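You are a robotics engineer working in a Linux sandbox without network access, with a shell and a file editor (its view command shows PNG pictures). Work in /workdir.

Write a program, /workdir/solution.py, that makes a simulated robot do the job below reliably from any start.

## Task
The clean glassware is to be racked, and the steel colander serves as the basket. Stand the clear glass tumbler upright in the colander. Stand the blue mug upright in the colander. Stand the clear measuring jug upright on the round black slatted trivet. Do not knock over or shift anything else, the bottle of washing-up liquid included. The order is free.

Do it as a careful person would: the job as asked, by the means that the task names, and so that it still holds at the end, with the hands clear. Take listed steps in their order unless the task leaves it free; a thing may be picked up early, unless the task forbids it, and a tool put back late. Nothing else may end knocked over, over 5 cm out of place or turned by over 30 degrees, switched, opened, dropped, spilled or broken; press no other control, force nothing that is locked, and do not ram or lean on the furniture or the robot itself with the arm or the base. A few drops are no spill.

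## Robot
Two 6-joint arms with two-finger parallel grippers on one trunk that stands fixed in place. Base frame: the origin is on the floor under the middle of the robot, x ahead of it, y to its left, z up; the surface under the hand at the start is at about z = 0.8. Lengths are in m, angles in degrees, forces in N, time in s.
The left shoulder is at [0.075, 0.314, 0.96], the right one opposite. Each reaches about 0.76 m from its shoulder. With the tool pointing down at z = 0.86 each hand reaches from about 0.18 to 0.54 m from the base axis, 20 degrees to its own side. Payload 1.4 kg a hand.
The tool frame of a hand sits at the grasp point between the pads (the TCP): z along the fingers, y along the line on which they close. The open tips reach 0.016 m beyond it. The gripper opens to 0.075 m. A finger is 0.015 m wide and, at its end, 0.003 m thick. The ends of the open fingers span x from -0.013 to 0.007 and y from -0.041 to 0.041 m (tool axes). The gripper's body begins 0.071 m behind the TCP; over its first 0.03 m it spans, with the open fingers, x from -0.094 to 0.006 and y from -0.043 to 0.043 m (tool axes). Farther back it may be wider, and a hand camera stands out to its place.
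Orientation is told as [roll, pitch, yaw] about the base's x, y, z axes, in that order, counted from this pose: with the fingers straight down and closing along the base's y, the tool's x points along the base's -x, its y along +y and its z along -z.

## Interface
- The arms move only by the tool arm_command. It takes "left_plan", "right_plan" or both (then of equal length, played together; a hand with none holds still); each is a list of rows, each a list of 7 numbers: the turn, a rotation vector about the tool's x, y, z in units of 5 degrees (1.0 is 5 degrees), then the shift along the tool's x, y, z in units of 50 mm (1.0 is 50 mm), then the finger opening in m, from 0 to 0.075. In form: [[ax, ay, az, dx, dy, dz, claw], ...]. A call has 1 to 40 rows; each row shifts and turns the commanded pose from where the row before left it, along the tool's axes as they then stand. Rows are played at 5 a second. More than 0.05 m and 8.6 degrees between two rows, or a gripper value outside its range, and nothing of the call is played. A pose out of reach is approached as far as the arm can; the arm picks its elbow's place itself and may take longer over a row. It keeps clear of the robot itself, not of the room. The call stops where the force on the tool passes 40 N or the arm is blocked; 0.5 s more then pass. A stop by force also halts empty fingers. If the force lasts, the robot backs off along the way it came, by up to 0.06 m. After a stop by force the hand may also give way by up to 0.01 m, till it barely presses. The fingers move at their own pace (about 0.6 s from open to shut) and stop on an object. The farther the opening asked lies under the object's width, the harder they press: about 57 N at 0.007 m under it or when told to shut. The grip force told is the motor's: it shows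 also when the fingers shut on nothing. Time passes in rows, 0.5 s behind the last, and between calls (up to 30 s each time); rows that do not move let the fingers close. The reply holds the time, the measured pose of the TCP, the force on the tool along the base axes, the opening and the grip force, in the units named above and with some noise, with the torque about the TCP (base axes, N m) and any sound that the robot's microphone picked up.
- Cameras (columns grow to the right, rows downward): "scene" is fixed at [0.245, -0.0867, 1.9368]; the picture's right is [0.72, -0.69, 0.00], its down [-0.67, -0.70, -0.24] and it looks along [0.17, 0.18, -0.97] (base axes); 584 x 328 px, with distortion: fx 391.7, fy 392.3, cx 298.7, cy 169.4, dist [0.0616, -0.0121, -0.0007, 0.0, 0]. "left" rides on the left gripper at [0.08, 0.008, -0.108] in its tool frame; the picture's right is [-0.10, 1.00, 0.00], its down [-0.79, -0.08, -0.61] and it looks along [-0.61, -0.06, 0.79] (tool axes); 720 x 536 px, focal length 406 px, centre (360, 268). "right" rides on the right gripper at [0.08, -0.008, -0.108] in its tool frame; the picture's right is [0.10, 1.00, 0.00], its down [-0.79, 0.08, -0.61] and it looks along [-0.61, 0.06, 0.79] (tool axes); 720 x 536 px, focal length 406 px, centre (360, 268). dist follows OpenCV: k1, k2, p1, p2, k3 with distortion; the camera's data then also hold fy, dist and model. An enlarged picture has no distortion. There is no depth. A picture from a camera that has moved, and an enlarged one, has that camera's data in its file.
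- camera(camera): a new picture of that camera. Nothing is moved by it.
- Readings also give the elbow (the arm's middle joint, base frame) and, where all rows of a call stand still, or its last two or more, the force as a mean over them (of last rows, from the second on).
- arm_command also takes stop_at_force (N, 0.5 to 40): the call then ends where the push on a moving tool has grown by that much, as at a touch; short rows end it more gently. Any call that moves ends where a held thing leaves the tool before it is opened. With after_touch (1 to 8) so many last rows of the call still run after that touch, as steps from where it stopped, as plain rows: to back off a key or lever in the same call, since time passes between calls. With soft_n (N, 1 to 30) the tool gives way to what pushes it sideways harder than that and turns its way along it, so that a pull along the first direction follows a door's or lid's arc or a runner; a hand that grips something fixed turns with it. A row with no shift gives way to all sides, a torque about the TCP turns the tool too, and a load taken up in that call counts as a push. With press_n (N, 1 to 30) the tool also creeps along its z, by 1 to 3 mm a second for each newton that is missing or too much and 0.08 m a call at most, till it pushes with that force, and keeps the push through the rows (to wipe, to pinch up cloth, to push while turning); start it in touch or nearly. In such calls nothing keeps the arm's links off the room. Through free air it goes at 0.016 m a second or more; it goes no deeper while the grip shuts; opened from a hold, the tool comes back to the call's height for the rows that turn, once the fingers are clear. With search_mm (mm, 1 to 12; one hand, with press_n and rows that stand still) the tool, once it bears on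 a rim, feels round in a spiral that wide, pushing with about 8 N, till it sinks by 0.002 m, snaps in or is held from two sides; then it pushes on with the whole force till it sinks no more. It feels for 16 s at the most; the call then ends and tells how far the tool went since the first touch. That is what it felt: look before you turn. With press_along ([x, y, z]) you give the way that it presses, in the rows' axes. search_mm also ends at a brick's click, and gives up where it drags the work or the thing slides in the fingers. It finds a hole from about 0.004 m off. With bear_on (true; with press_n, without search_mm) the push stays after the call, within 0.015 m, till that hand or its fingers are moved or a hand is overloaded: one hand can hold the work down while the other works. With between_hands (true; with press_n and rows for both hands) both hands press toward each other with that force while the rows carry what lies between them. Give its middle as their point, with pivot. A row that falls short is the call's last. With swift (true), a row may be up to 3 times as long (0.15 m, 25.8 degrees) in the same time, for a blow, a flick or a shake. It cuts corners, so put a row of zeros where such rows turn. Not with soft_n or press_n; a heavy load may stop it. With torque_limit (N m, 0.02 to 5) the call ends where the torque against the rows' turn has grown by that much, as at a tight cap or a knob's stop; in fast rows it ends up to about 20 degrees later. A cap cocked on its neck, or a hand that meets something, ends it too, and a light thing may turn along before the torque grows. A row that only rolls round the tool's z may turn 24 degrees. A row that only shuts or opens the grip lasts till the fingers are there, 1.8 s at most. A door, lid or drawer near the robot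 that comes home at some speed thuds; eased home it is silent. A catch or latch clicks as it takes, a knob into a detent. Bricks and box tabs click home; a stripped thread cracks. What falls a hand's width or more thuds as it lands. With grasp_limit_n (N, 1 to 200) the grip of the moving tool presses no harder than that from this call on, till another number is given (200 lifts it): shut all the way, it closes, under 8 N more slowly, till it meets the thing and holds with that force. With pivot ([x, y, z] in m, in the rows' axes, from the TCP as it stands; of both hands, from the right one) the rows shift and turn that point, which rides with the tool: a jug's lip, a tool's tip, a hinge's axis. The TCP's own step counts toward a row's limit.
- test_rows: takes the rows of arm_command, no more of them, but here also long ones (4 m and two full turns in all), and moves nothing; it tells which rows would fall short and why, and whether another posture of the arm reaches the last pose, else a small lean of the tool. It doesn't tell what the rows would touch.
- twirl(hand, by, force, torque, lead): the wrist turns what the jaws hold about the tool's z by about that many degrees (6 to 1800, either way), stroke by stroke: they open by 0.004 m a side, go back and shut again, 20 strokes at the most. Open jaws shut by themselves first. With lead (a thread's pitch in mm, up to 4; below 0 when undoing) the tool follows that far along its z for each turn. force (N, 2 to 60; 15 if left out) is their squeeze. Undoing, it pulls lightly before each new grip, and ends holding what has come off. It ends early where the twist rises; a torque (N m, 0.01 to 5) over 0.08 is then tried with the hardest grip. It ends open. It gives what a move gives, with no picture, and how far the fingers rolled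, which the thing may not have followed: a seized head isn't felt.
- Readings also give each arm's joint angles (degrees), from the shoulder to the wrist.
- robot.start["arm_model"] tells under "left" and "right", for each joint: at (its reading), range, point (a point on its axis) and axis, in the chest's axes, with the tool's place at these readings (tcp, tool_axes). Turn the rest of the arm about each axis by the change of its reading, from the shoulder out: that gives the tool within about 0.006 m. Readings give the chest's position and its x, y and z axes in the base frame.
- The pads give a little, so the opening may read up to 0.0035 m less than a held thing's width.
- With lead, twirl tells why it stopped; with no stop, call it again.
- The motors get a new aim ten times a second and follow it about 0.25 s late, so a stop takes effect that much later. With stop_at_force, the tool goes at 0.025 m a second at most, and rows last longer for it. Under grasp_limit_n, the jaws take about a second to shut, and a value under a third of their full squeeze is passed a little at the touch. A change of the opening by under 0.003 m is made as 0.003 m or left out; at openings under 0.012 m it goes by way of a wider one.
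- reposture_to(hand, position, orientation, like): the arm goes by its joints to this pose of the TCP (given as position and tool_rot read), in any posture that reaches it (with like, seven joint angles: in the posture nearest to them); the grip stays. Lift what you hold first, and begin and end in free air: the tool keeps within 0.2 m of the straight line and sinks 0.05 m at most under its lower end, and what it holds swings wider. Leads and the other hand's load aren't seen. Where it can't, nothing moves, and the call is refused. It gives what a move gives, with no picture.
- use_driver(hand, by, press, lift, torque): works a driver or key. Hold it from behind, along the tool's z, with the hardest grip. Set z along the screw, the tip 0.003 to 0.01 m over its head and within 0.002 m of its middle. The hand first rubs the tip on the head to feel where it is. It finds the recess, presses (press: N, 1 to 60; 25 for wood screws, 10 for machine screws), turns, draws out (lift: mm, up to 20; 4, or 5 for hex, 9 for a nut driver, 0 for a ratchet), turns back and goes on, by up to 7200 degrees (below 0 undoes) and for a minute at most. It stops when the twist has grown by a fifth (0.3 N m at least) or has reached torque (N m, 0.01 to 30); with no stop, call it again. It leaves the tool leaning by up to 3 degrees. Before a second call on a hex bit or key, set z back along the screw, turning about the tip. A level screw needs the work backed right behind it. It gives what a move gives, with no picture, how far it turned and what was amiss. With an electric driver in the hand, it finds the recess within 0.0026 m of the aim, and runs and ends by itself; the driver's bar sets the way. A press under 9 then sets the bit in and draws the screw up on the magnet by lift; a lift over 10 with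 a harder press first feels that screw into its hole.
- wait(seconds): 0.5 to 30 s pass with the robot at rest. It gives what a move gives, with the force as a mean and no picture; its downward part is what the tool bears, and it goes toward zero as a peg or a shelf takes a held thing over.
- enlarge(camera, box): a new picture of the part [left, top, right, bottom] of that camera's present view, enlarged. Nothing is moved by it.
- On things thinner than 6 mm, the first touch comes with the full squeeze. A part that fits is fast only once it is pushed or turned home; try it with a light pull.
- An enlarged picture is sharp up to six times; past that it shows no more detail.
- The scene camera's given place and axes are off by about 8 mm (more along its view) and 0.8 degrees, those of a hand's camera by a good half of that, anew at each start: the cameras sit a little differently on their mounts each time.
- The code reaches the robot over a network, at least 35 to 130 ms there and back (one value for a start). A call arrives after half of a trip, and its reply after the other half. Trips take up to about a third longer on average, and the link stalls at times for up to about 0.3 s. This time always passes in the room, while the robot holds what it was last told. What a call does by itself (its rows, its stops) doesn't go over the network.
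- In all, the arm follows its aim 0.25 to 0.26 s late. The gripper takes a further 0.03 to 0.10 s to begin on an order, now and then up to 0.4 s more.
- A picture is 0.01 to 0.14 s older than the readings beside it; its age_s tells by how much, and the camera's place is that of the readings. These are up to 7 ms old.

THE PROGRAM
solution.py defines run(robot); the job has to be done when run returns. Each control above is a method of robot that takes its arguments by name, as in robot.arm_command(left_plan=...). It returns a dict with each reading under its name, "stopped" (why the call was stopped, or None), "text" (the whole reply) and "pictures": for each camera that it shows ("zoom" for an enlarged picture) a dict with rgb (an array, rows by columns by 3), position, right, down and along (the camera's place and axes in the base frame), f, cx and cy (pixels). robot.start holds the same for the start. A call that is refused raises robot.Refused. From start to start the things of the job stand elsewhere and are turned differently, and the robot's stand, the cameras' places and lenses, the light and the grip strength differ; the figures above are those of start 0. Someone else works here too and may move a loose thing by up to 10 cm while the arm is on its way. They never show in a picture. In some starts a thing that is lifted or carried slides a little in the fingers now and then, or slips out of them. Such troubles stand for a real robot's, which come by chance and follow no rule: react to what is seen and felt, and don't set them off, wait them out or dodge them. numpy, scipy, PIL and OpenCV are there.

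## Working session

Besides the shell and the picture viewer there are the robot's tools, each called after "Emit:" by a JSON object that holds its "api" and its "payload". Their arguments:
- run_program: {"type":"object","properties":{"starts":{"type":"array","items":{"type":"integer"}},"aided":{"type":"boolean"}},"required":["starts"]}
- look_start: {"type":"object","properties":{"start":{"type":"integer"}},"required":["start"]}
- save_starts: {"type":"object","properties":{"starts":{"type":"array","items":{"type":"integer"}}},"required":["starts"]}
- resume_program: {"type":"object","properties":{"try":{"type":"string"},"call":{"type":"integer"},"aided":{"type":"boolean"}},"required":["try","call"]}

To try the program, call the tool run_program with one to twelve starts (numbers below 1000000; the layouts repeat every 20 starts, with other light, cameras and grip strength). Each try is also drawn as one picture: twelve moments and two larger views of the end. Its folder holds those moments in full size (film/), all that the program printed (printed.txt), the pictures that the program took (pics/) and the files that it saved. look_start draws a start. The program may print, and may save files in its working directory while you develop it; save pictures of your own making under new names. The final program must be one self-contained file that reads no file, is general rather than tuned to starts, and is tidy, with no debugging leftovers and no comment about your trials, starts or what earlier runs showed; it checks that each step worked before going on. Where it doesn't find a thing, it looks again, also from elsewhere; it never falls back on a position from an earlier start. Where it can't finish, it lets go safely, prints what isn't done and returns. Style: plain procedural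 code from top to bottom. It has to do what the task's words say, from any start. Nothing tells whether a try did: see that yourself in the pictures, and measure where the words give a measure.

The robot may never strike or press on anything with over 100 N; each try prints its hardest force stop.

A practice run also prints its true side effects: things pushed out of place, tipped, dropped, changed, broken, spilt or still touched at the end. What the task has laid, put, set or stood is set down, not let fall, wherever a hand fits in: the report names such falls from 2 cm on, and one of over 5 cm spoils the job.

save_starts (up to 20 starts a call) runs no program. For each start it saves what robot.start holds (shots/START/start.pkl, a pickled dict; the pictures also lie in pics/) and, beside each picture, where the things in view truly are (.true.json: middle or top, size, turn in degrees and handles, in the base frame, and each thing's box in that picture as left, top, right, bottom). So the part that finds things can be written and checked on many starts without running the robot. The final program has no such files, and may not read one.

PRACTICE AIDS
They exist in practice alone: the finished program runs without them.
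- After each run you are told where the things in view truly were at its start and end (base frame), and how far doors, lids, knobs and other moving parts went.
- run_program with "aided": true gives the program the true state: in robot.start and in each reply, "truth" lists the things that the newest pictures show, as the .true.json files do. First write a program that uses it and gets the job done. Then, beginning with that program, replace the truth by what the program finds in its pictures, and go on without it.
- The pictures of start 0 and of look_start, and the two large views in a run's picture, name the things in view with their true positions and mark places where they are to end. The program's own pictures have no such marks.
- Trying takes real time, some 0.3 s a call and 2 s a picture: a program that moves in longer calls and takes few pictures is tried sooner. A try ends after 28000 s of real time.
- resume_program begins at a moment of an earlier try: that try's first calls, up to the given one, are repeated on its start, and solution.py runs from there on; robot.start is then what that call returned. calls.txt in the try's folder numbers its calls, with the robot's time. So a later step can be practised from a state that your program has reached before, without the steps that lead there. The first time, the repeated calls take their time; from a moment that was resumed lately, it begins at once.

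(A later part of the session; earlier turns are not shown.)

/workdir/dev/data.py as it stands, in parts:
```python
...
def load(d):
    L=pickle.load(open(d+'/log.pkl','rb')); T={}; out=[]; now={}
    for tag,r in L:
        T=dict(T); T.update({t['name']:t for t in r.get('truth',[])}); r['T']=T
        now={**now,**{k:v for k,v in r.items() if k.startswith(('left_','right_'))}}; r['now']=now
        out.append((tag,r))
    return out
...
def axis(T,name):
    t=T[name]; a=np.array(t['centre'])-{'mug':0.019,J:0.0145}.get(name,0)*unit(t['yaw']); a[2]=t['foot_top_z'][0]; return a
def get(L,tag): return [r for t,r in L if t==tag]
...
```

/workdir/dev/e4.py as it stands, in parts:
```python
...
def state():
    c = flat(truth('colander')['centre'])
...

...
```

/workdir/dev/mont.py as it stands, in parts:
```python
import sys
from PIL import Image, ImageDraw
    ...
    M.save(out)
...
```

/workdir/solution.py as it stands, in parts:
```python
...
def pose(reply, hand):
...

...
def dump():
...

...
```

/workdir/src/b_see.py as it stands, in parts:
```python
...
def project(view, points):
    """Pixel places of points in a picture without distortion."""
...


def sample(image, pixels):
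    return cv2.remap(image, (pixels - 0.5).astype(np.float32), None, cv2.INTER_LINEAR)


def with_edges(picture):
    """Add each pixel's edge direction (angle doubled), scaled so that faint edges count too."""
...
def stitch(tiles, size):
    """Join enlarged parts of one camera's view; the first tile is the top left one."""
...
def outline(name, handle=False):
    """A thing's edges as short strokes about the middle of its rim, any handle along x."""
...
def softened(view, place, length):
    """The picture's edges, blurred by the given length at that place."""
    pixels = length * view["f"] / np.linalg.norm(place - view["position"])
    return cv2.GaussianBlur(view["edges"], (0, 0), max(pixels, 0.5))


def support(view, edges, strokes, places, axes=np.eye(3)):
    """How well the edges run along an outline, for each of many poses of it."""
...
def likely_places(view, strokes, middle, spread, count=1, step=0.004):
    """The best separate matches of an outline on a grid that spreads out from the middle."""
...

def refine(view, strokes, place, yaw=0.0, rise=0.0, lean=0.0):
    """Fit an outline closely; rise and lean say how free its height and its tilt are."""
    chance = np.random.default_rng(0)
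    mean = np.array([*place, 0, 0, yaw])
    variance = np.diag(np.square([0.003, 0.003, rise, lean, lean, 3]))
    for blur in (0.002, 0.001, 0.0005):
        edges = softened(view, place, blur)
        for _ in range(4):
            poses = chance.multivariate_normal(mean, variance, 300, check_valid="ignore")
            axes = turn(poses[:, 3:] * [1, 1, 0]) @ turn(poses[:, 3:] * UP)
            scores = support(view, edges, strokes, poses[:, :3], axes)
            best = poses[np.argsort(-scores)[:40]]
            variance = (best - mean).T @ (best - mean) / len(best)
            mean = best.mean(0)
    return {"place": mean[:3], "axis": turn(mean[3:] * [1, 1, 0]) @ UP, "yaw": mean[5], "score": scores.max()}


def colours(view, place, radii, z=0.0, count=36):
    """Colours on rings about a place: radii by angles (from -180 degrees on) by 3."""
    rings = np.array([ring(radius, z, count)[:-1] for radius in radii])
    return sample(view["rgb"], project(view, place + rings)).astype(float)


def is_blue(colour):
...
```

View /tmp/a.png

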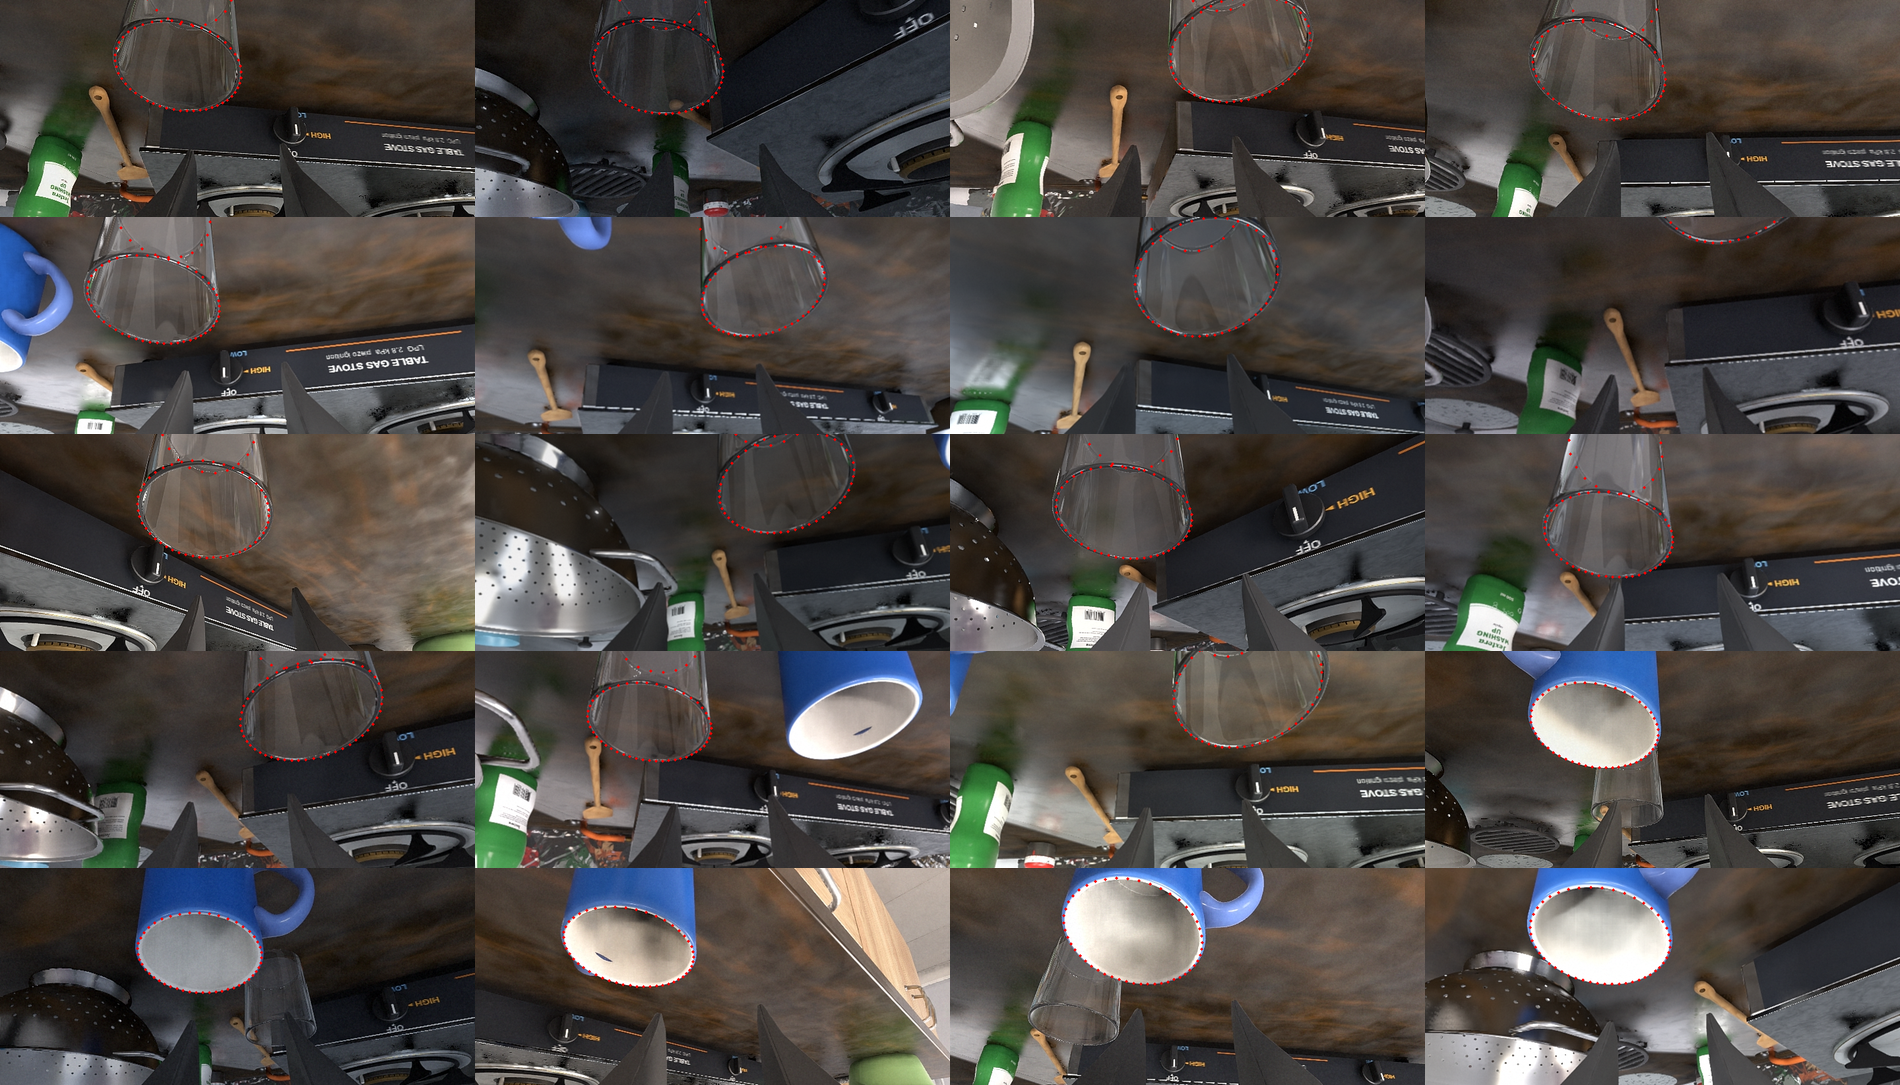

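View /tmp/b.png

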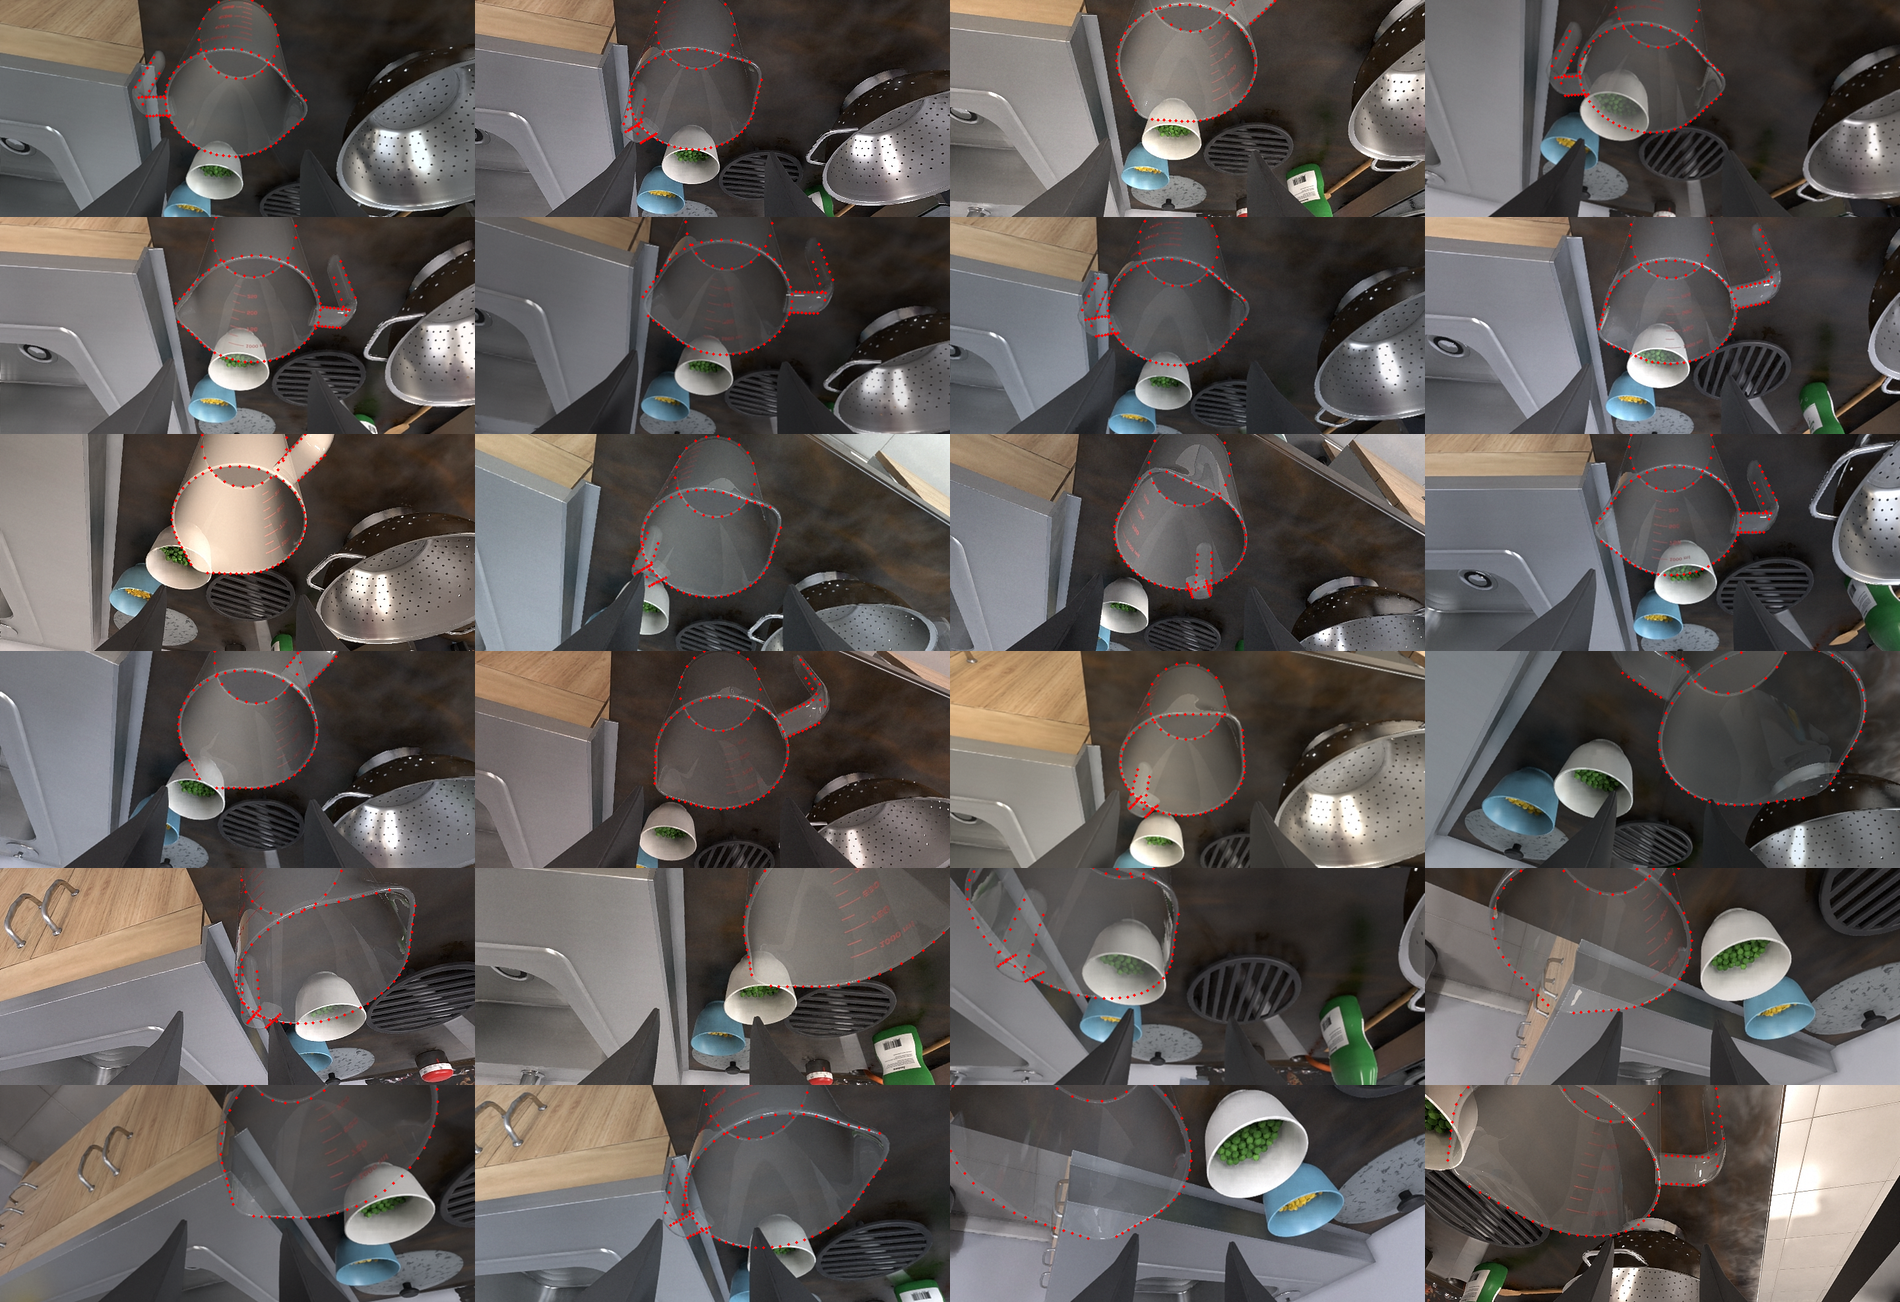

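```bash
cd /workdir && cat > src/a_head.py <<'EOF'
"""Stand the measuring jug on the trivet, and the mug and the tumbler in the colander.

Things are found by matching their known outlines to the edges in a picture: first in the
scene camera, then from close by in a hand camera. A thing's place is the middle of its rim.
Lengths are in metres and angles in degrees.
"""
from itertools import product

import cv2
import numpy as np
from scipy.spatial.transform import Rotation

UP = np.array([0.0, 0.0, 1.0])
COUNTER = 0.8

# The things: radius of the rim, height, and radius with the handles.
RADIUS = {"colander": 0.117, "trivet": 0.09, "mug": 0.037, "jug": 0.0585, "tumbler": 0.0385}
HEIGHT = {"colander": 0.125, "trivet": 0.018, "mug": 0.095, "jug": 0.145, "tumbler": 0.092}
GIRTH = {"colander": 0.15, "trivet": 0.09, "mug": 0.077, "jug": 0.101, "tumbler": 0.04}
COLANDER_DEPTH = 0.103
# Where each thing belongs, and about how high over the counter its foot stands there.
HOME = {"jug": "trivet", "mug": "colander", "tumbler": "colander"}
RAISED = {"jug": 0.018, "mug": 0.022, "tumbler": 0.052}

# The arms: foot of the first joint, link lengths, and the tool's axes with the fingers down.
MOUNT = {"left": np.array([0.06, 0.3, 0.96]), "right": np.array([0.06, -0.3, 0.96])}
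SHOULDER, UPPER_ARM, FOREARM, WRIST, HAND, CRANK = 0.02, 0.264, 0.2522, 0.074, 0.1663, 0.044
FOREARM_BEND = 13.75
FINGERS_DOWN = np.diag([-1.0, 1.0, -1.0])
# Balls (tool x, y, z, radius) that stand for the fingers, the gripper's body and its camera.
HAND_BALLS = np.array([[0, 0.025, 0.005, 0.012], [0, -0.025, 0.005, 0.012],
                       [-0.015, 0.03, -0.04, 0.02], [-0.015, -0.03, -0.04, 0.02],
                       [-0.015, 0.04, -0.09, 0.025], [-0.015, -0.04, -0.09, 0.025],
                       [0.08, 0, -0.108, 0.022]])

TRAVEL_HEIGHT = 1.07
RIM_DEPTH = 0.026
RIM_TILT = 26
TRIES = 7


class Setback(Exception):
    """A step did not work as planned."""


# ---------------------------------------------------------------- geometry

def unit(angle):
    return np.array([np.cos(np.radians(angle)), np.sin(np.radians(angle)), 0.0])


def bearing(vector):
    return np.degrees(np.arctan2(vector[1], vector[0]))


def wrap(angle):
    return (angle + 180) % 360 - 180


def at_height(point, z):
    return np.array([point[0], point[1], z])


def apart(a, b):
    """Level distance between points."""
    return np.linalg.norm((a - b)[..., :2], axis=-1)


def turn(vector):
    return Rotation.from_rotvec(vector, degrees=True).as_matrix()


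def slant(axis):
    return np.degrees(np.arccos(np.clip(axis[2], -1, 1)))


def tipped_to(axis):
    """The shortest turn from straight up to the axis."""
    return turn(slant(axis) * unit(bearing(axis) + 90))


def tool_axes(angles):
    return Rotation.from_euler("xyz", angles, degrees=True).as_matrix() @ FINGERS_DOWN


def facing(heading, tilt):
    """Tool axes with the fingers swung out from straight down toward the heading."""
    return tool_axes([0, -tilt, heading])


EOF
cat > src/c_arm.py <<'EOF'
# ---------------------------------------------------------------- moving an arm

def outward(arm, place):
    return bearing(place - MOUNT[arm["hand"]])


def in_reach(arm, place, axes):
    """For each of several orientations, whether the joints allow it at this place."""
    across, along = axes[:, :, 0], axes[:, :, 2]
    wrist = place - CRANK * across - HAND * along - MOUNT[arm["hand"]]
    radius = np.hypot(wrist[:, 0], wrist[:, 1])
    out = wrist * [1, 1, 0] / radius[:, None]
    pitch = np.arctan2((along * out).sum(1), along[:, 2]) % (2 * np.pi)
    ahead, high = radius - SHOULDER - WRIST * np.sin(pitch), wrist[:, 2] - WRIST * np.cos(pitch)
    stretch = (ahead ** 2 + high ** 2 - UPPER_ARM ** 2 - FOREARM ** 2) / (2 * UPPER_ARM * FOREARM)
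    elbow = np.arccos(np.clip(stretch, -1, 1))
    shoulder = np.arctan2(ahead, high) - np.arctan2(FOREARM * np.sin(elbow), UPPER_ARM + FOREARM * np.cos(elbow))
    unrolled = np.cos(pitch)[:, None] * out - np.sin(pitch)[:, None] * UP
    roll = np.arccos(np.clip((unrolled * across).sum(1), -1, 1))
    elbow, nod, roll = np.degrees([elbow, pitch - shoulder - elbow, roll])
    return (elbow > 10) & (elbow < 159) & (abs(nod - FOREARM_BEND) < 85) & (roll < 114)


def lean_into_reach(arm, place, axes):
    """The least outward swing of the fingers that brings a pose into reach, and its axes."""
    leans = np.arange(0, 60, 0.5)
    leaned = turn(leans[:, None] * unit(outward(arm, place) - 90)) @ axes
    good = np.flatnonzero(in_reach(arm, place, leaned))
    return (leans[good[0]], leaned[good[0]]) if len(good) else (np.inf, None)


def awkwardness(arm, pose, obstacles):
    """A cost for a hand pose that is twisted, hard to reach or close to other things."""
    place, axes = pose
    balls = place + HAND_BALLS[:, :3] @ axes.T
    gap = 0.025
    for name, thing in obstacles.items():
        beside, above = apart(balls, thing["place"]) - GIRTH[name], balls[:, 2] - thing["place"][2]
        gap = min(gap, (np.maximum(beside, above) - HAND_BALLS[:, 3]).min())
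    twist = abs(wrap(bearing(axes[:, 1]) - 90 - outward(arm, place)))
    return twist + 8 * lean_into_reach(arm, place, axes)[0] + 4000 * (0.025 - gap)


def take_readings(arm, reply):
    hand = arm["hand"]
    arm["place"] = np.array(reply[hand + "_position"])
    arm["axes"] = tool_axes(reply[hand + "_tool_rot"])
    arm["width"] = reply[hand + "_width"]


def new_arm(robot, hand):
    """An arm's state. The skew turns true directions into those that its motors tell."""
    arm = {"hand": hand, "opening": 0.075, "skew": np.eye(3), "taken_from": None}
    take_readings(arm, robot.start)
    arm["aim"] = arm["place"], arm["axes"]
    return arm


def true_axes(arm):
    return arm["skew"].T @ arm["axes"]


def polar(arm, place, axes):
    """A pose as bearing, distance and height from the arm's foot, with roll, pitch and yaw."""
    roll, pitch, yaw = Rotation.from_matrix(axes @ FINGERS_DOWN).as_euler("xyz", degrees=True)
    out = outward(arm, place)
    return np.array([out, apart(place, MOUNT[arm["hand"]]), place[2], roll, pitch, out + wrap(yaw - out)])


def rows_to(arm, place, axes):
    """Rows that take the arm's aim straight to a pose."""
    start, frame = arm["aim"]
    spin = Rotation.from_matrix(frame.T @ axes).as_rotvec(degrees=True)
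    count = int(max(np.linalg.norm(place - start) / 0.049, np.linalg.norm(spin) / 8.5)) + 1
    shifts = [(frame @ turn(spin * i / count)).T @ (place - start) / count for i in range(count)]
    arm["aim"] = place, axes
    return [(spin / count / 5).tolist() + (shift / 0.05).tolist() + [arm["opening"]] for shift in shifts]


def go(robot, arm, way, step=0.04, opening=None):
    """Move through the poses of the way, at most one step a row, leaning where the reach asks for it."""
    if opening is not None:
        arm["opening"] = opening
    planned, rows = dict(arm), []
    for place, axes in way:
        first, last = polar(arm, *planned["aim"]), polar(arm, place, arm["skew"] @ axes)
        length = max(np.linalg.norm(place - planned["aim"][0]), 0.005 * np.linalg.norm((last - first)[3:]))
        for point in np.linspace(first, last, int(length / step) + 2)[1:]:
            between = at_height(MOUNT[arm["hand"]] + point[1] * unit(point[0]), point[2])
            leaned = lean_into_reach(arm, between, tool_axes(point[3:]))[1]
            if leaned is None:
                raise Setback("the way is out of reach")
            rows += rows_to(planned, between, leaned)
    rows.append([0, 0, 0, 0, 0, 0, arm["opening"]])
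    for i in range(0, len(rows), 40):
        reply = robot.arm_command(**{arm["hand"] + "_plan": rows[i:i + 40]})
        take_readings(arm, reply)
        if reply["stopped"] or "out of reach" in reply["text"]:
            arm["aim"] = arm["place"], arm["axes"]
            raise Setback(reply["stopped"] or "the arm fell short")
    arm["aim"] = planned["aim"]


def travel(robot, arm, pose, step=0.04, opening=None):
    """Go up, across above everything on the counter, and down to a pose."""
    way = [(at_height(pose[0], TRAVEL_HEIGHT), pose[1]), pose]
    if arm["place"][2] < TRAVEL_HEIGHT - 0.03:
        way.insert(0, (at_height(arm["place"], TRAVEL_HEIGHT - 0.02), true_axes(arm)))
    go(robot, arm, way, step, opening)


def park(robot, arm):
    """Take the hand to its own side, clear of the counter and of the scene camera's view."""
    heading = 70 if arm["hand"] == "left" else -70
    place = at_height(MOUNT[arm["hand"]] + 0.27 * unit(heading), TRAVEL_HEIGHT)
    travel(robot, arm, (place, facing(heading, 15)))


EOF
cat > src/d_find.py <<'EOF'
# ---------------------------------------------------------------- finding the things

def enlarged(robot, box):
    return with_edges(robot.enlarge(camera="scene", box=[int(edge) for edge in box])["pictures"]["zoom"])


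def hand_view(robot, arm):
    return with_edges(robot.camera(camera=arm["hand"])["pictures"][arm["hand"]])


def could_be(view, name, place, things):
    """Tell a thing from other round ones by its colours and by where it stands."""
    if min(apart(place, mount) for mount in MOUNT.values()) > (0.88 if name in ("jug", "trivet") else 0.7):
        return False
    if any(apart(place, things[other]["place"]) < RADIUS[other] + 0.02 for other in things if other != HOME.get(name)):
        return False
    red, green, blue = np.moveaxis(colours(view, place, RADIUS[name] * np.linspace(0.15, 0.85, 6)), -1, 0)
    if np.mean((green > 0.75 * red) & (green > 1.7 * blue + 8)) > 0.2:
        return False
    return name != "mug" or is_blue(colours(view, place, np.arange(0.036, 0.07, 0.003))).mean() > 0.035


def with_handle(view, name, thing, rise, lean):
    """Add the way that the handle points."""
    yaws = np.arange(-180.0, 180, 3)
    if name == "mug":
        rings = (0.05, -0.012), (0.057, -0.012), (0.066, -0.025), (0.07, -0.025), (0.072, -0.045)
        blue = sum(is_blue(colours(view, thing["place"], [radius], z, len(yaws)))[0] for radius, z in rings)
        return dict(thing, yaw=yaws[sum(np.roll(blue, k) for k in range(-2, 3)).argmax()])
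    if name == "jug":
        strokes, edges = outline(name, handle=True), softened(view, thing["place"], 0.001)
        axes = tipped_to(thing["axis"]) @ turn(yaws[:, None] * UP)
        yaw = yaws[support(view, edges, strokes, thing["place"][None], axes).argmax()]
        return dict(refine(view, strokes, dict(thing, yaw=yaw), rise, lean), score=thing["score"])
    return thing


def find(view, name, things, rise=0.0, lean=0.0):
    """Search a picture for a thing, on the counter or where it belongs. None if it isn't there."""
    strokes, fits = outline(name), []
    for place in likely_places(view, strokes, np.array([0.55, 0.08, COUNTER + HEIGHT[name]]), [0.36, 0.62, 0], 8):
        home = things.get(HOME.get(name))
        if home and apart(place, home["place"]) < RADIUS[HOME[name]]:
            ray = view["position"] - place
            place = place + ray * RAISED[name] / ray[2]
        if could_be(view, name, place, things):
            fits.append(refine(view, strokes, {"place": place, "axis": UP, "yaw": 0.0}, rise, lean))
    best = max(fits, key=lambda fit: fit["score"], default=None)
    return with_handle(view, name, best, rise, lean) if best and best["score"] > 0.55 else None


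def survey(robot):
    """All things that the scene camera shows."""
    tiles = [enlarged(robot, [x, y, x + 200, y + 112]) for x in (0, 192, 384) for y in (0, 108, 216)]
    view, things = stitch(tiles, (1752, 984)), {}
    for name in RADIUS:
        thing = find(view, name, things)
        if thing:
            things[name] = dict(thing, in_scene=True)
    return things


def search_by_hand(robot, arms, names, things):
    """Add the named things that are missing, looking over the counter with the hand cameras."""
    for arm in arms:
        for distance, heading in ((0.3, 25), (0.3, -5), (0.3, -35), (0.44, -25), (0.44, 15)):
            if all(name in things for name in names):
                break
            heading *= 1 if arm["hand"] == "left" else -1
            place = at_height(MOUNT[arm["hand"]] + distance * unit(heading), TRAVEL_HEIGHT + 0.02)
            travel(robot, arm, (place, facing(heading, 10)), opening=0.075)
            view = hand_view(robot, arm)
            for name in names:
                thing = None if name in things else find(view, name, things, 0.006, 2.0)
                if thing:
                    place = arm["place"] + tipped_to(thing["axis"]).T @ (thing["place"] - arm["place"])
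                    things[name] = dict(thing, place=place, axis=UP, in_scene=False)
        if abs(outward(arm, arm["place"])) < 60:
            park(robot, arm)


def moved_by(robot, name, thing):
    """How far the scene camera now shows a thing from where it was surveyed."""
    if not thing["in_scene"]:
        return np.zeros(3)
    scene = robot.camera(camera="scene")["pictures"]["scene"]
    middle = project(scene, thing["place"])
    half = (RADIUS[name] + 0.1) * scene["f"] / np.linalg.norm(thing["place"] - scene["position"])
    view = enlarged(robot, np.clip([middle - half, middle + half], 0, scene["rgb"].shape[1::-1]).ravel())
    now = match(view, name, thing, [0.12, 0.12, 0], 0.0)
    return now["place"] - thing["place"] if now["score"] > 0.45 else np.zeros(3)


def sight(view, arm, name, thing, spread):
    """A thing as a hand camera shows it near where it is expected, with the arm's skew taken out."""
    skew, hand = arm["skew"], arm["place"]
    expected = dict(thing, place=hand + skew @ (thing["place"] - hand), axis=skew @ thing["axis"])
    seen = match(view, name, expected, spread, 2.0)
    return dict(seen, place=hand + skew.T @ (seen["place"] - hand), axis=skew.T @ seen["axis"])


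def look_at(view, arm, name, thing, spread=(0.04, 0.04, 0.025)):
    """Sight a thing that stands level, and learn from it how skew the hand is."""
    seen = sight(view, arm, name, thing, spread)
    if seen["score"] < 0.3 or slant(arm["skew"] @ seen["axis"]) > 14:
        raise Setback(f"the {name} isn't where it was seen before")
    level = tipped_to(seen["axis"])
    arm["skew"] = tipped_to(arm["skew"] @ seen["axis"])
    return dict(seen, place=arm["place"] + level.T @ (seen["place"] - arm["place"]), axis=UP)


EOF
cat > src/e_job.py <<'EOF'
# ---------------------------------------------------------------- taking and setting down

def rim_grip(name, place, heading, side, tilt):
    """The pose that pinches a vessel's wall, on the hand's left (side 1) or right (side -1)."""
    return place + side * (RADIUS[name] - 0.001) * unit(heading + 90) - RIM_DEPTH * UP, facing(heading, tilt)


def handle_grip(place, heading, tilt):
    """The pose that holds the bar of the jug's handle."""
    return place - 0.089 * unit(heading) - 0.048 * UP, facing(heading, tilt)


def close_at(robot, arm, pose, widths):
    """Move the open fingers in, shut them, and check that they hold something that wide."""
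    go(robot, arm, [pose], 0.015)
    if np.linalg.norm(arm["place"] - pose[0]) > 0.018:
        raise Setback("the fingers met something on their way in")
    opening = arm["opening"]
    go(robot, arm, [], opening=0.0)
    if not widths[0] < arm["width"] < widths[1]:
        go(robot, arm, [], opening=opening)
        raise Setback("the fingers got no proper hold")
    arm["taken_from"] = arm["place"], true_axes(arm)


def take_by_rim(robot, arm, name, thing, grip):
    """Pinch a vessel's wall after two close looks. Returns the vessel as last seen."""
    place, axes = rim_grip(name, thing["place"], *grip)
    travel(robot, arm, (place + 0.095 * UP - 0.035 * unit(grip[0]), axes), opening=0.04)
    thing = look_at(hand_view(robot, arm), arm, name, thing)
    place, axes = rim_grip(name, thing["place"], *grip)
    go(robot, arm, [(place + 0.058 * UP, axes)], 0.025)
    thing = look_at(hand_view(robot, arm), arm, name, thing, (0.025, 0.025, 0.01))
    place, axes = rim_grip(name, thing["place"], *grip)
    if apart(place, arm["place"]) > 0.008:
        go(robot, arm, [(place + 0.058 * UP, axes)], 0.025)
    close_at(robot, arm, (place, axes), (0.001, 0.016))
    return thing


def in_tool(arm, thing):
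    """A held thing's place and axis in the tool's frame."""
    return true_axes(arm).T @ (thing["place"] - arm["place"]), true_axes(arm).T @ thing["axis"]


def check_hold(view, arm, name, hold):
    """See how a pinched vessel sits in the fingers now."""
    if arm["width"] < 0.001:
        raise Setback(f"the {name} has slipped out")
    expected = {"place": arm["place"] + true_axes(arm) @ hold[0], "axis": true_axes(arm) @ hold[1], "yaw": 0.0}
    seen = sight(view, arm, name, dict(expected, place=expected["place"] - 0.012 * UP), (0.017, 0.017, 0.025))
    return in_tool(arm, seen if seen["score"] > 0.3 else expected)


def upright_at(name, foot, hold, axes):
    """The hand pose, near the given axes, that stands the held vessel upright on the given spot."""
    axes = tipped_to(axes @ hold[1]).T @ axes
    return foot + HEIGHT[name] * UP - axes @ hold[0], axes


def set_down(robot, arm, pose, early=0.03):
    """Lower the held thing till it rests, no more than so early; the soft arm then stops following."""
    place, axes = pose
    go(robot, arm, [(place + 0.05 * UP, axes)], 0.02)
    aim = at_height(place + np.clip(place - arm["place"], -0.008, 0.008), place[2] + 0.035)
    axes = arm["skew"].T @ arm["aim"][1] @ true_axes(arm).T @ axes
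    heights = []
    for drop in np.arange(0, 0.095, 0.008):
        go(robot, arm, [(aim - drop * UP, axes)], 0.01)
        heights.append(arm["place"][2])
        if len(heights) > 2 and heights[-3] - heights[-1] < 0.006 and heights[-1] > aim[2] - drop + 0.008:
            if heights[-1] > place[2] + early:
                raise Setback("the held thing came down on something too high")
            return
    raise Setback("the held thing found nothing to stand on")


def let_go(robot, arm, away=np.zeros(3)):
    """Stop pressing, open, and draw the fingers up and away."""
    place, axes = arm["place"], true_axes(arm)
    go(robot, arm, [(place, axes)], 0.01)
    arm["taken_from"] = None
    go(robot, arm, [], opening=0.03 if arm["width"] < 0.016 else 0.06)
    go(robot, arm, [(place + 0.075 * UP + away, axes)], 0.02)


def put_back(robot, arm):
    """After a setback: stand whatever is still held where it was taken from."""
    pose, arm["taken_from"] = arm["taken_from"], None
    if pose is not None and arm["width"] > 0.001:
        travel(robot, arm, (pose[0] + 0.08 * UP, pose[1]), 0.025)
        set_down(robot, arm, pose, np.inf)
        let_go(robot, arm)


# ---------------------------------------------------------------- the jug

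def turn_jug(robot, arm, jug, others):
    """Lift the jug a little by its wall and stand it back with the handle toward the arm."""
    out = outward(arm, jug["place"])
    plans = []
    for twist, side, tilt, askew in product(range(-110, 111, 10), (1, -1), (10, 20, 30), (-15, 0, 15, 30, 45)):
        heading, by = out + twist, wrap(out + askew + 180 - jug["yaw"])
        if 40 < abs(wrap(heading + 90 * side - jug["yaw"])) < 130 and abs(twist + by) < 111:
            costs = [awkwardness(arm, rim_grip("jug", jug["place"] + 0.01 * UP, heading + part * by, side, tilt), others)
                     for part in (0, 0.5, 1)]
            plans.append((max(costs) + 0.7 * abs(askew - 10) + 0.3 * tilt, heading, side, tilt, by))
    _, heading, side, tilt, by = min(plans)
    place = take_by_rim(robot, arm, "jug", jug, (heading, side, tilt))["place"]
    lifted = pivot = place + 0.08 * UP
    if "colander" in others:
        colander = others["colander"]["place"]
        pivot = lifted + max(0, 0.28 - apart(jug["place"], colander)) * unit(bearing(jug["place"] - colander))
    go(robot, arm, [rim_grip("jug", lifted, heading, side, tilt)], 0.015)
    arc = [rim_grip("jug", pivot, heading + part * by, side, tilt) for part in np.linspace(0, 1, int(abs(by) / 7) + 2)]
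    go(robot, arm, arc + [rim_grip("jug", lifted, heading + by, side, tilt)])
    set_down(robot, arm, rim_grip("jug", place, heading + by, side, tilt), 0.05)
    let_go(robot, arm)


def rack_jug(robot, arm, things):
    """Carry the jug to the trivet by its handle, or first turn it so that the handle can be taken."""
    jug, trivet = things["jug"], things["trivet"]
    others = {name: thing for name, thing in things.items() if name != "jug"}
    goal = trivet["place"] + HEIGHT["jug"] * UP
    _, heading, tilt = min((awkwardness(arm, handle_grip(goal + 0.01 * UP, heading, tilt), others) + 2 * tilt, heading, tilt)
                           for heading in outward(arm, goal) + np.arange(-10, 36, 5) for tilt in range(40, 59, 3))
    if awkwardness(arm, handle_grip(jug["place"], jug["yaw"] + 180, tilt), others) > 85:
        turn_jug(robot, arm, jug, others)
        return

    above = jug["place"] + 0.09 * unit(jug["yaw"]) + 0.075 * UP
    travel(robot, arm, (above, facing(jug["yaw"] + 180, 20)), opening=0.065)
    seen = look_at(hand_view(robot, arm), arm, "jug", jug)
    place, axes = handle_grip(seen["place"], seen["yaw"] + 180, tilt)
    back = 0.03 * unit(seen["yaw"])
    go(robot, arm, [(place + back + 0.08 * UP, axes), (place + back + 0.03 * UP, axes)])
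    if np.linalg.norm(moved_by(robot, "jug", jug)) > 0.008:
        raise Setback("the jug has been moved")
    close_at(robot, arm, (place, axes), (0.014, 0.03))
    go(robot, arm, [(at_height(place, TRAVEL_HEIGHT), axes)], 0.015)

    # The hand's and the scene camera's views of the jug differ about as their views of the trivet do.
    place, axes = handle_grip(goal + seen["place"] - jug["place"], heading, tilt)
    short = 0.025 * unit(heading)
    go(robot, arm, [(at_height(place - short, TRAVEL_HEIGHT - 0.02), axes)], 0.025)
    place = place + moved_by(robot, "trivet", trivet)
    go(robot, arm, [(place - short / 2 + 0.1 * UP, axes)], 0.025)
    set_down(robot, arm, (place, axes), 0.055)
    let_go(robot, arm, -0.04 * unit(heading))


# ---------------------------------------------------------------- the mug and the tumbler

def handle_in_way(yaw, free_side):
    """A cost for a mug's handle that points at the tumbler's spot or at the colander's near wall."""
    return 3 * max(0, abs(abs(wrap(yaw - free_side)) - 105) - 20)


def look_into_colander(robot, arm, things):
    """The colander and what stands in it, as the hand camera shows them."""
    colander = things["colander"]
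    out = outward(arm, colander["place"])
    travel(robot, arm, (colander["place"] - 0.1 * unit(out) + 0.1 * UP, facing(out, 20)), opening=0.075)
    view = hand_view(robot, arm)
    seen = {"colander": look_at(view, arm, "colander", colander)}
    offset = seen["colander"]["place"] - colander["place"]
    for name in ("mug", "tumbler"):
        if is_racked(name, things):
            expected = dict(things[name], place=things[name]["place"] + offset)
            seen[name] = sight(view, arm, name, expected, (0.012, 0.012, 0.012))
    return seen


def rack_cup(robot, arm, name, things):
    """Stand the mug or the tumbler in the colander.

    Its flat floor takes only one of them: the first goes to the floor's edge, and the second
    close beside it, where the bowl's slope and the first one hold it upright.
    """
    thing = things[name]
    others = {other: things[other] for other in things if other != name}
    inside = look_into_colander(robot, arm, things)
    skew, floor = arm["skew"], inside["colander"]["place"] - COLANDER_DEPTH * UP
    partner = "mug" if name == "tumbler" else "tumbler"
    out = outward(arm, floor)
    free_side = out + 135
    if partner in inside:
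        free_side = bearing(floor + 0.004 * unit(free_side) - inside[partner]["place"])
        foot = at_height(inside[partner]["place"] + 0.079 * unit(free_side), floor[2] + 0.03)
    else:
        foot = floor - 0.023 * unit(free_side)

    plans = []
    for side in (1, -1):
        takes = [(awkwardness(arm, rim_grip(name, thing["place"], heading, side, RIM_TILT), others), heading)
                 for heading in outward(arm, thing["place"]) + np.arange(-80, 81, 10)
                 if name != "mug" or abs(wrap(heading + 90 * side - thing["yaw"])) > 55]
        puts = [(awkwardness(arm, rim_grip(name, foot + HEIGHT[name] * UP, heading, side, RIM_TILT), {}), heading)
                for heading in out + np.arange(-70, 71, 10)
                if partner not in inside or abs(wrap(heading + 90 * side - free_side)) < 80]
        for (take_cost, take), (put_cost, put) in product(takes, puts):
            in_way = handle_in_way(thing["yaw"] + put - take, free_side) if name == "mug" else 0
            plans.append((take_cost + 2 * put_cost + in_way, side, take, put))
    _, side, take, put = min(plans)

    hold = in_tool(arm, take_by_rim(robot, arm, name, thing, (take, side, RIM_TILT)))
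    go(robot, arm, [(at_height(arm["place"], TRAVEL_HEIGHT), facing(take, RIM_TILT))], 0.015)
    hold = check_hold(hand_view(robot, arm), arm, name, hold)
    arm["skew"] = skew
    place, axes = upright_at(name, foot, hold, facing(put, RIM_TILT))
    go(robot, arm, [(at_height(place, TRAVEL_HEIGHT), axes)], 0.025)
    shift = moved_by(robot, "colander", things["colander"])
    foot = foot + shift
    go(robot, arm, [upright_at(name, at_height(foot, floor[2] + 0.135), hold, facing(put, RIM_TILT))], 0.02)
    view = hand_view(robot, arm)
    hold = check_hold(view, arm, name, hold)
    if partner in inside:
        expected = dict(inside[partner], place=inside[partner]["place"] + shift)
        seen = sight(view, arm, partner, expected, (0.013, 0.013, 0.013))
        if seen["score"] > 0.5:
            foot = foot + seen["place"] - expected["place"]
    set_down(robot, arm, upright_at(name, foot, hold, facing(put, RIM_TILT)))
    let_go(robot, arm)


# ---------------------------------------------------------------- the job

def is_racked(name, things):
    if name not in things or HOME[name] not in things:
        return False
    return apart(things[name]["place"], things[HOME[name]]["place"]) < (0.04 if name == "jug" else 0.09)


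def run(robot):
    arms = [new_arm(robot, hand) for hand in MOUNT]
    for arm in arms:
        park(robot, arm)
    things = survey(robot)
    for name, home in HOME.items():
        for _ in range(TRIES):
            search_by_hand(robot, arms, (home, name), things)
            if is_racked(name, things) or name not in things or home not in things:
                break
            arm = min(arms, key=lambda arm: sum(apart(MOUNT[arm["hand"]], things[n]["place"]) for n in (name, home)))
            try:
                if name == "jug":
                    rack_jug(robot, arm, things)
                else:
                    rack_cup(robot, arm, name, things)
            except (Setback, robot.Refused) as setback:
                print(f"{name}: {setback}")
                put_back(robot, arm)
            park(robot, arm)
            things = survey(robot)
    for name, home in HOME.items():
        if not is_racked(name, things):
            print(f"Not done: the {name} is not seen standing at the {home}.")
EOF
python3 - <<'EOF'
s=open('/workdir/src/b_see.py').read()
a=s.index('def refine'); b=s.index('def colours')
s=s[:a]+'''def refine(view, strokes, thing, rise, lean):
    """Fit an outline closely; rise and lean say how free its height and its tilt are."""
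    chance = np.random.default_rng(0)
    mean = np.array([*thing["place"], *np.degrees(np.cross(UP, thing["axis"]))[:2], thing["yaw"]])
    variance = np.diag(np.square([0.003, 0.003, rise, lean, lean, 3]))
    for blur in (0.002, 0.0012, 0.0008, 0.0005):
        edges = softened(view, thing["place"], blur)
        for _ in range(4):
            poses = chance.multivariate_normal(mean, variance, 300, check_valid="ignore")
            axes = turn(poses[:, 3:] * [1, 1, 0]) @ turn(poses[:, 3:] * UP)
            scores = support(view, edges, strokes, poses[:, :3], axes)
            best = poses[np.argsort(-scores)[:40]]
            variance = (best - mean).T @ (best - mean) / len(best)
            mean = best.mean(0)
    return {"place": mean[:3], "axis": turn(mean[3:] * [1, 1, 0]) @ UP, "yaw": mean[5], "score": scores.max()}


def match(view, name, expected, spread, lean):
    """The best fit of a thing within the spread about where it is expected."""
    strokes = outline(name, handle=True)
    turned = strokes @ (tipped_to(expected["axis"]) @ turn(expected["yaw"] * UP)).T
    fits = [refine(view, strokes, dict(expected, place=place), min(spread[2], 0.003), lean)
            for place in likely_places(view, turned, expected["place"], spread, 3)]
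    return max(fits, key=lambda fit: fit["score"])


'''+s[b:]
s=s.replace('''    pixels = length * view["f"] / np.linalg.norm(place - view["position"])
    return cv2.GaussianBlur(view["edges"], (0, 0), max(pixels, 0.5))
''','''    pixels = max(round(4 * length * view["f"] / np.linalg.norm(place - view["position"])) / 4, 0.5)
    blurred = view.setdefault("blurred", {})
    if pixels not in blurred:
        blurred[pixels] = cv2.GaussianBlur(view["edges"], (0, 0), pixels)
    return blurred[pixels]
''')
s=s.replace('''def sample(image, pixels):
    return cv2.remap(image, (pixels - 0.5).astype(np.float32), None, cv2.INTER_LINEAR)


''','').replace('''    return sample(view["rgb"], project(view, place + rings)).astype(float)
''','''    pixels = (project(view, place + rings) - 0.5).astype(np.float32)
    return cv2.remap(view["rgb"], pixels, None, cv2.INTER_LINEAR).astype(float)
''')
open('/workdir/src/b_see.py','w').write(s)
EOF
cat > dev/wrap.py <<'EOF'


# ================================================================ development wrapper
import pickle, sys, time, copy, traceback
LOG, TR, OUT = [], {}, []
np.set_printoptions(precision=3, suppress=True, linewidth=200)
def say(*a): OUT.append(' '.join(str(x) for x in a))
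def tname(n): return 'measuring jug' if n == 'jug' else n
def tplace(n):
    t = TR.get(tname(n))
    if not t: return np.full(3, np.nan)
    return np.array(t['centre']) - {'mug': 0.019, 'jug': 0.0145}.get(n, 0) * unit(t['yaw']) + HEIGHT[n] / 2 * UP
def tline():
    return ' '.join(f"{n[:3]}{tplace(n)}t{TR[tname(n)]['tilt']}" for n in CUR if tname(n) in TR)
CUR = []
class Spy:
    def __init__(s, robot):
        s.r = robot; s.Refused = robot.Refused; s.start = robot.start; s.n = 0; s.note('start', {}, robot.start)
    def note(s, name, k, r):
        TR.update({t['name']: t for t in r.get('truth', [])})
        keep = dict(r); keep['pictures'] = {c: dict(p, rgb=cv2.imencode('.png', p['rgb'], [cv2.IMWRITE_PNG_COMPRESSION, 1])[1]) for c, p in r.get('pictures', {}).items()}
        LOG.append((name, keep))
    def __getattr__(s, name):
        def call(**k):
            r = getattr(s.r, name)(**k); s.n += 1; s.note(name, k, r)
            if name == 'arm_command':
                h = 'left' if 'left_plan' in k else 'right'
                f = sys._getframe(1)
                while f.f_code.co_name in ('go', 'travel', 'play'): f = f.f_back
                g = sys._getframe(1).f_locals.get('planned', {}).get('aim', [np.zeros(3)])[0]
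                say(f"{s.n} t{r['time_s']:.0f} {f.f_code.co_name} {h[0]}{len(k[h+'_plan'])}", np.array(r[h + '_position']), 'e', np.round((r[h + '_position'] - g) * 1000).astype(int), np.round(r[h + '_tool_rot']).astype(int), 'F', np.round(r[h + '_force']).astype(int), 'w', r[h + '_width'], tline(), r['stopped'] or '', *[f'{a}: {b}' for a, b in r.items() if 'sound' in a or 'hear' in a or 'reach' in a])
            return r
        return call
def spy(fn, text):
    f = globals()[fn]
    def g(*a, **k):
        before = copy.deepcopy([x for x in a if not isinstance(x, Spy) and not (isinstance(x, dict) and 'rgb' in x)])
        r = f(*a, **k); LOG.append(('fn ' + fn, {'args': before, 'out': copy.deepcopy(r)})); say('   ', fn, text(a, r)); return r
    globals()[fn] = g
def fit_text(n, r): return f"{n} {r['place']} err {np.round((r['place'] - tplace(n)) * 1000)} slant {slant(r['axis']):.1f}@{bearing(r['axis']):.0f} yaw {r['yaw']:.0f} s {r['score']:.2f}"
spy('sight', lambda a, r: fit_text(a[2], r))
spy('look_at', lambda a, r: fit_text(a[2], r) + f" skew {slant(a[1]['skew'][:, 2]):.1f}@{bearing(a[1]['skew'][:, 2]):.0f}")
spy('survey', lambda a, r: ' | '.join(f"{n[:3]} {t['place']} {t['score']:.2f}" + (f" y{t['yaw']:.0f}" if n in ('mug', 'jug') else '') for n, t in r.items()))
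spy('moved_by', lambda a, r: f"{a[1]} {r}")
spy('match', lambda a, r: f"{a[1]} {r['score']:.2f}")
_cup, _jug, _run = rack_cup, rack_jug, run
def rack_cup(robot, arm, name, *a):
    CUR[:] = [name] + (['mug'] if name != 'mug' else []) + ['colander']; say('== rack', name); return _cup(robot, arm, name, *a)
def rack_jug(*a):
    CUR[:] = ['jug', 'trivet']; say('== rack jug'); return _jug(*a)
_print = print
def print(*a): say('!!', *a); _print(*a)
def run(robot):
    s = Spy(robot)
    try:
        _run(s)
    except BaseException:
        say(traceback.format_exc()); raise
    finally:
        if TR:
            CUR[:] = HOME
            print('END', ' '.join(f"{n} off {apart(tplace(n), tplace(HOME[n])):.3f} z {tplace(n)[2]-HEIGHT[n]:.3f} tilt {TR[tname(n)]['tilt']};" for n in HOME if tname(n) in TR), f"m-t {apart(tplace('mug'), tplace('tumbler')):.3f}")
        open('trace.txt', 'w').write('\n'.join(OUT) + '\n')
        pickle.dump(LOG, open('log.pkl', 'wb'))
EOF
cat > build.sh <<'EOF'
#!/bin/sh
cd /workdir; cat src/[a-e]_*.py > solution.py
[ "$1" = dev ] && cat dev/wrap.py >> solution.py
python3 -c "import ast;ast.parse(open('/workdir/solution.py').read())"
EOF
chmod +x build.sh; ./build.sh dev; df -h . | tail -1; du -sh runs
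cat > /tmp/t4.py <<'EOF'
import sys,time; sys.path.insert(0,'dev')
from data import load,get,pic,axis,J,glob,mont
for f in sorted(glob.glob('src/[a-e]_*.py')): exec(open(f).read())
np.set_printoptions(precision=0,suppress=True,linewidth=250)
class R:
    def __init__(s,L): s.t=get(L,'tile')
    def enlarge(s,**k): return s.t.pop(0)
for d in sorted(glob.glob('runs/00[89]_*')):
    L=load(d); T=get(L,'scene')[0]['T']; t0=time.process_time()
    th=survey(R(L))
    print(d[-2:],'%.1f'%(time.process_time()-t0),*[f"{n} {(t['place']-axis(T,J if n=='jug' else n))[:2]*1000} {t['score']:.2f}"+(f" y{wrap(t['yaw']-T[J if n=='jug' else n]['yaw']):.0f}" if n in('mug','jug') else '') for n,t in th.items()])
EOF
python3 /tmp/t4.py
```

```text
/dev/vda        252G  2.1G   80G   3% /
592M	runs
23 2.7 colander [3. 9.] 1.00 trivet [2. 9.] 1.25 mug [-1. 18.] 1.20 y-1 jug [-3.  6.] 0.86 y0 tumbler [ 3. 14.] 0.83
28 2.0 colander [-7. -3.] 0.98 trivet [-8. -5.] 1.37 mug [-3. -4.] 1.39 y0 jug [-4. -1.] 1.26 y-1 tumbler [ -5. -10.] 0.81
30 2.5 colander [ 7. 11.] 1.12 trivet [ 0. 10.] 1.46 mug [ 7. 13.] 1.32 y-3 jug [ 3. 10.] 1.15 y0 tumbler [3. 8.] 1.00
21 2.2 colander [-17.  -4.] 0.97 trivet [-17.  -2.] 1.37 mug [-14.  -0.] 1.16 y-2 jug [-16.  -1.] 0.86 y-1 tumbler [-11.  -4.] 1.02
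22 2.3 colander [ 4. -5.] 1.08 trivet [ 1. -1.] 1.48 mug [-2. -3.] 1.13 y-3 jug [ 4. -3.] 1.06 y2 tumbler [ 0. -3.] 0.94
24 2.1 colander [-8.  0.] 1.11 trivet [-12.   3.] 1.38 mug [-12.   6.] 1.39 y0 jug [-9.  2.] 0.88 y1 tumbler [-14.   2.] 1.10
25 2.5 colander [14.  1.] 1.07 trivet [12.  8.] 1.03 mug [ 7. -3.] 1.36 y1 jug [21.  7.] 0.76 y-1 tumbler [8. 0.] 0.94
26 2.3 colander [-9. -5.] 1.00 trivet [-9. -3.] 1.30 mug [-18.  -3.] 1.50 y-5 jug [-8. -9.] 0.94 y1 tumbler [-16.  -4.] 0.69
27 2.5 colander [  2. -17.] 0.81 trivet [ -0. -14.] 0.94 mug [-5. -9.] 1.13 y0 jug [ -2. -19.] 0.88 y-0 tumbler [ -4. -10.] 0.91
29 2.3 colander [ -7. -10.] 1.38 trivet [-11. -11.] 1.14 mug [ -3. -15.] 1.56 y1 jug [-7. -7.] 1.35 y0 tumbler [ -6. -17.] 0.98
31 2.0 colander [-11.   0.] 0.87 trivet [-13.  -1.] 0.97 mug [-12.  12.] 1.25 y0 jug [-19.   0.] 0.70 y-1 tumbler [-9.  6.] 0.65
32 3.2 colander [ -6. -14.] 1.08 trivet [ -7. -10.] 1.39 mug [ -8. -14.] 1.26 y4 jug [ -5. -12.] 0.86 y1 tumbler [ -7. -11.] 0.86
33 2.2 colander [16.  8.] 0.96 trivet [16. 10.] 1.06 mug [16. 18.] 1.19 y1 jug [14. 10.] 0.95 y0 tumbler [17. 13.] 0.86
36 2.6 colander [-6.  1.] 0.99 trivet [-4.  0.] 1.49 mug [-8. -2.] 1.34 y-2 jug [-1. -1.] 0.95 y2 tumbler [-3. -3.] 1.09
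38 2.1 colander [-2.  1.] 1.05 trivet [-7. -1.] 1.44 mug [-5.  4.] 1.31 y-2 jug [-7.  0.] 1.10 y-1 tumbler [-6. -1.] 0.92
```

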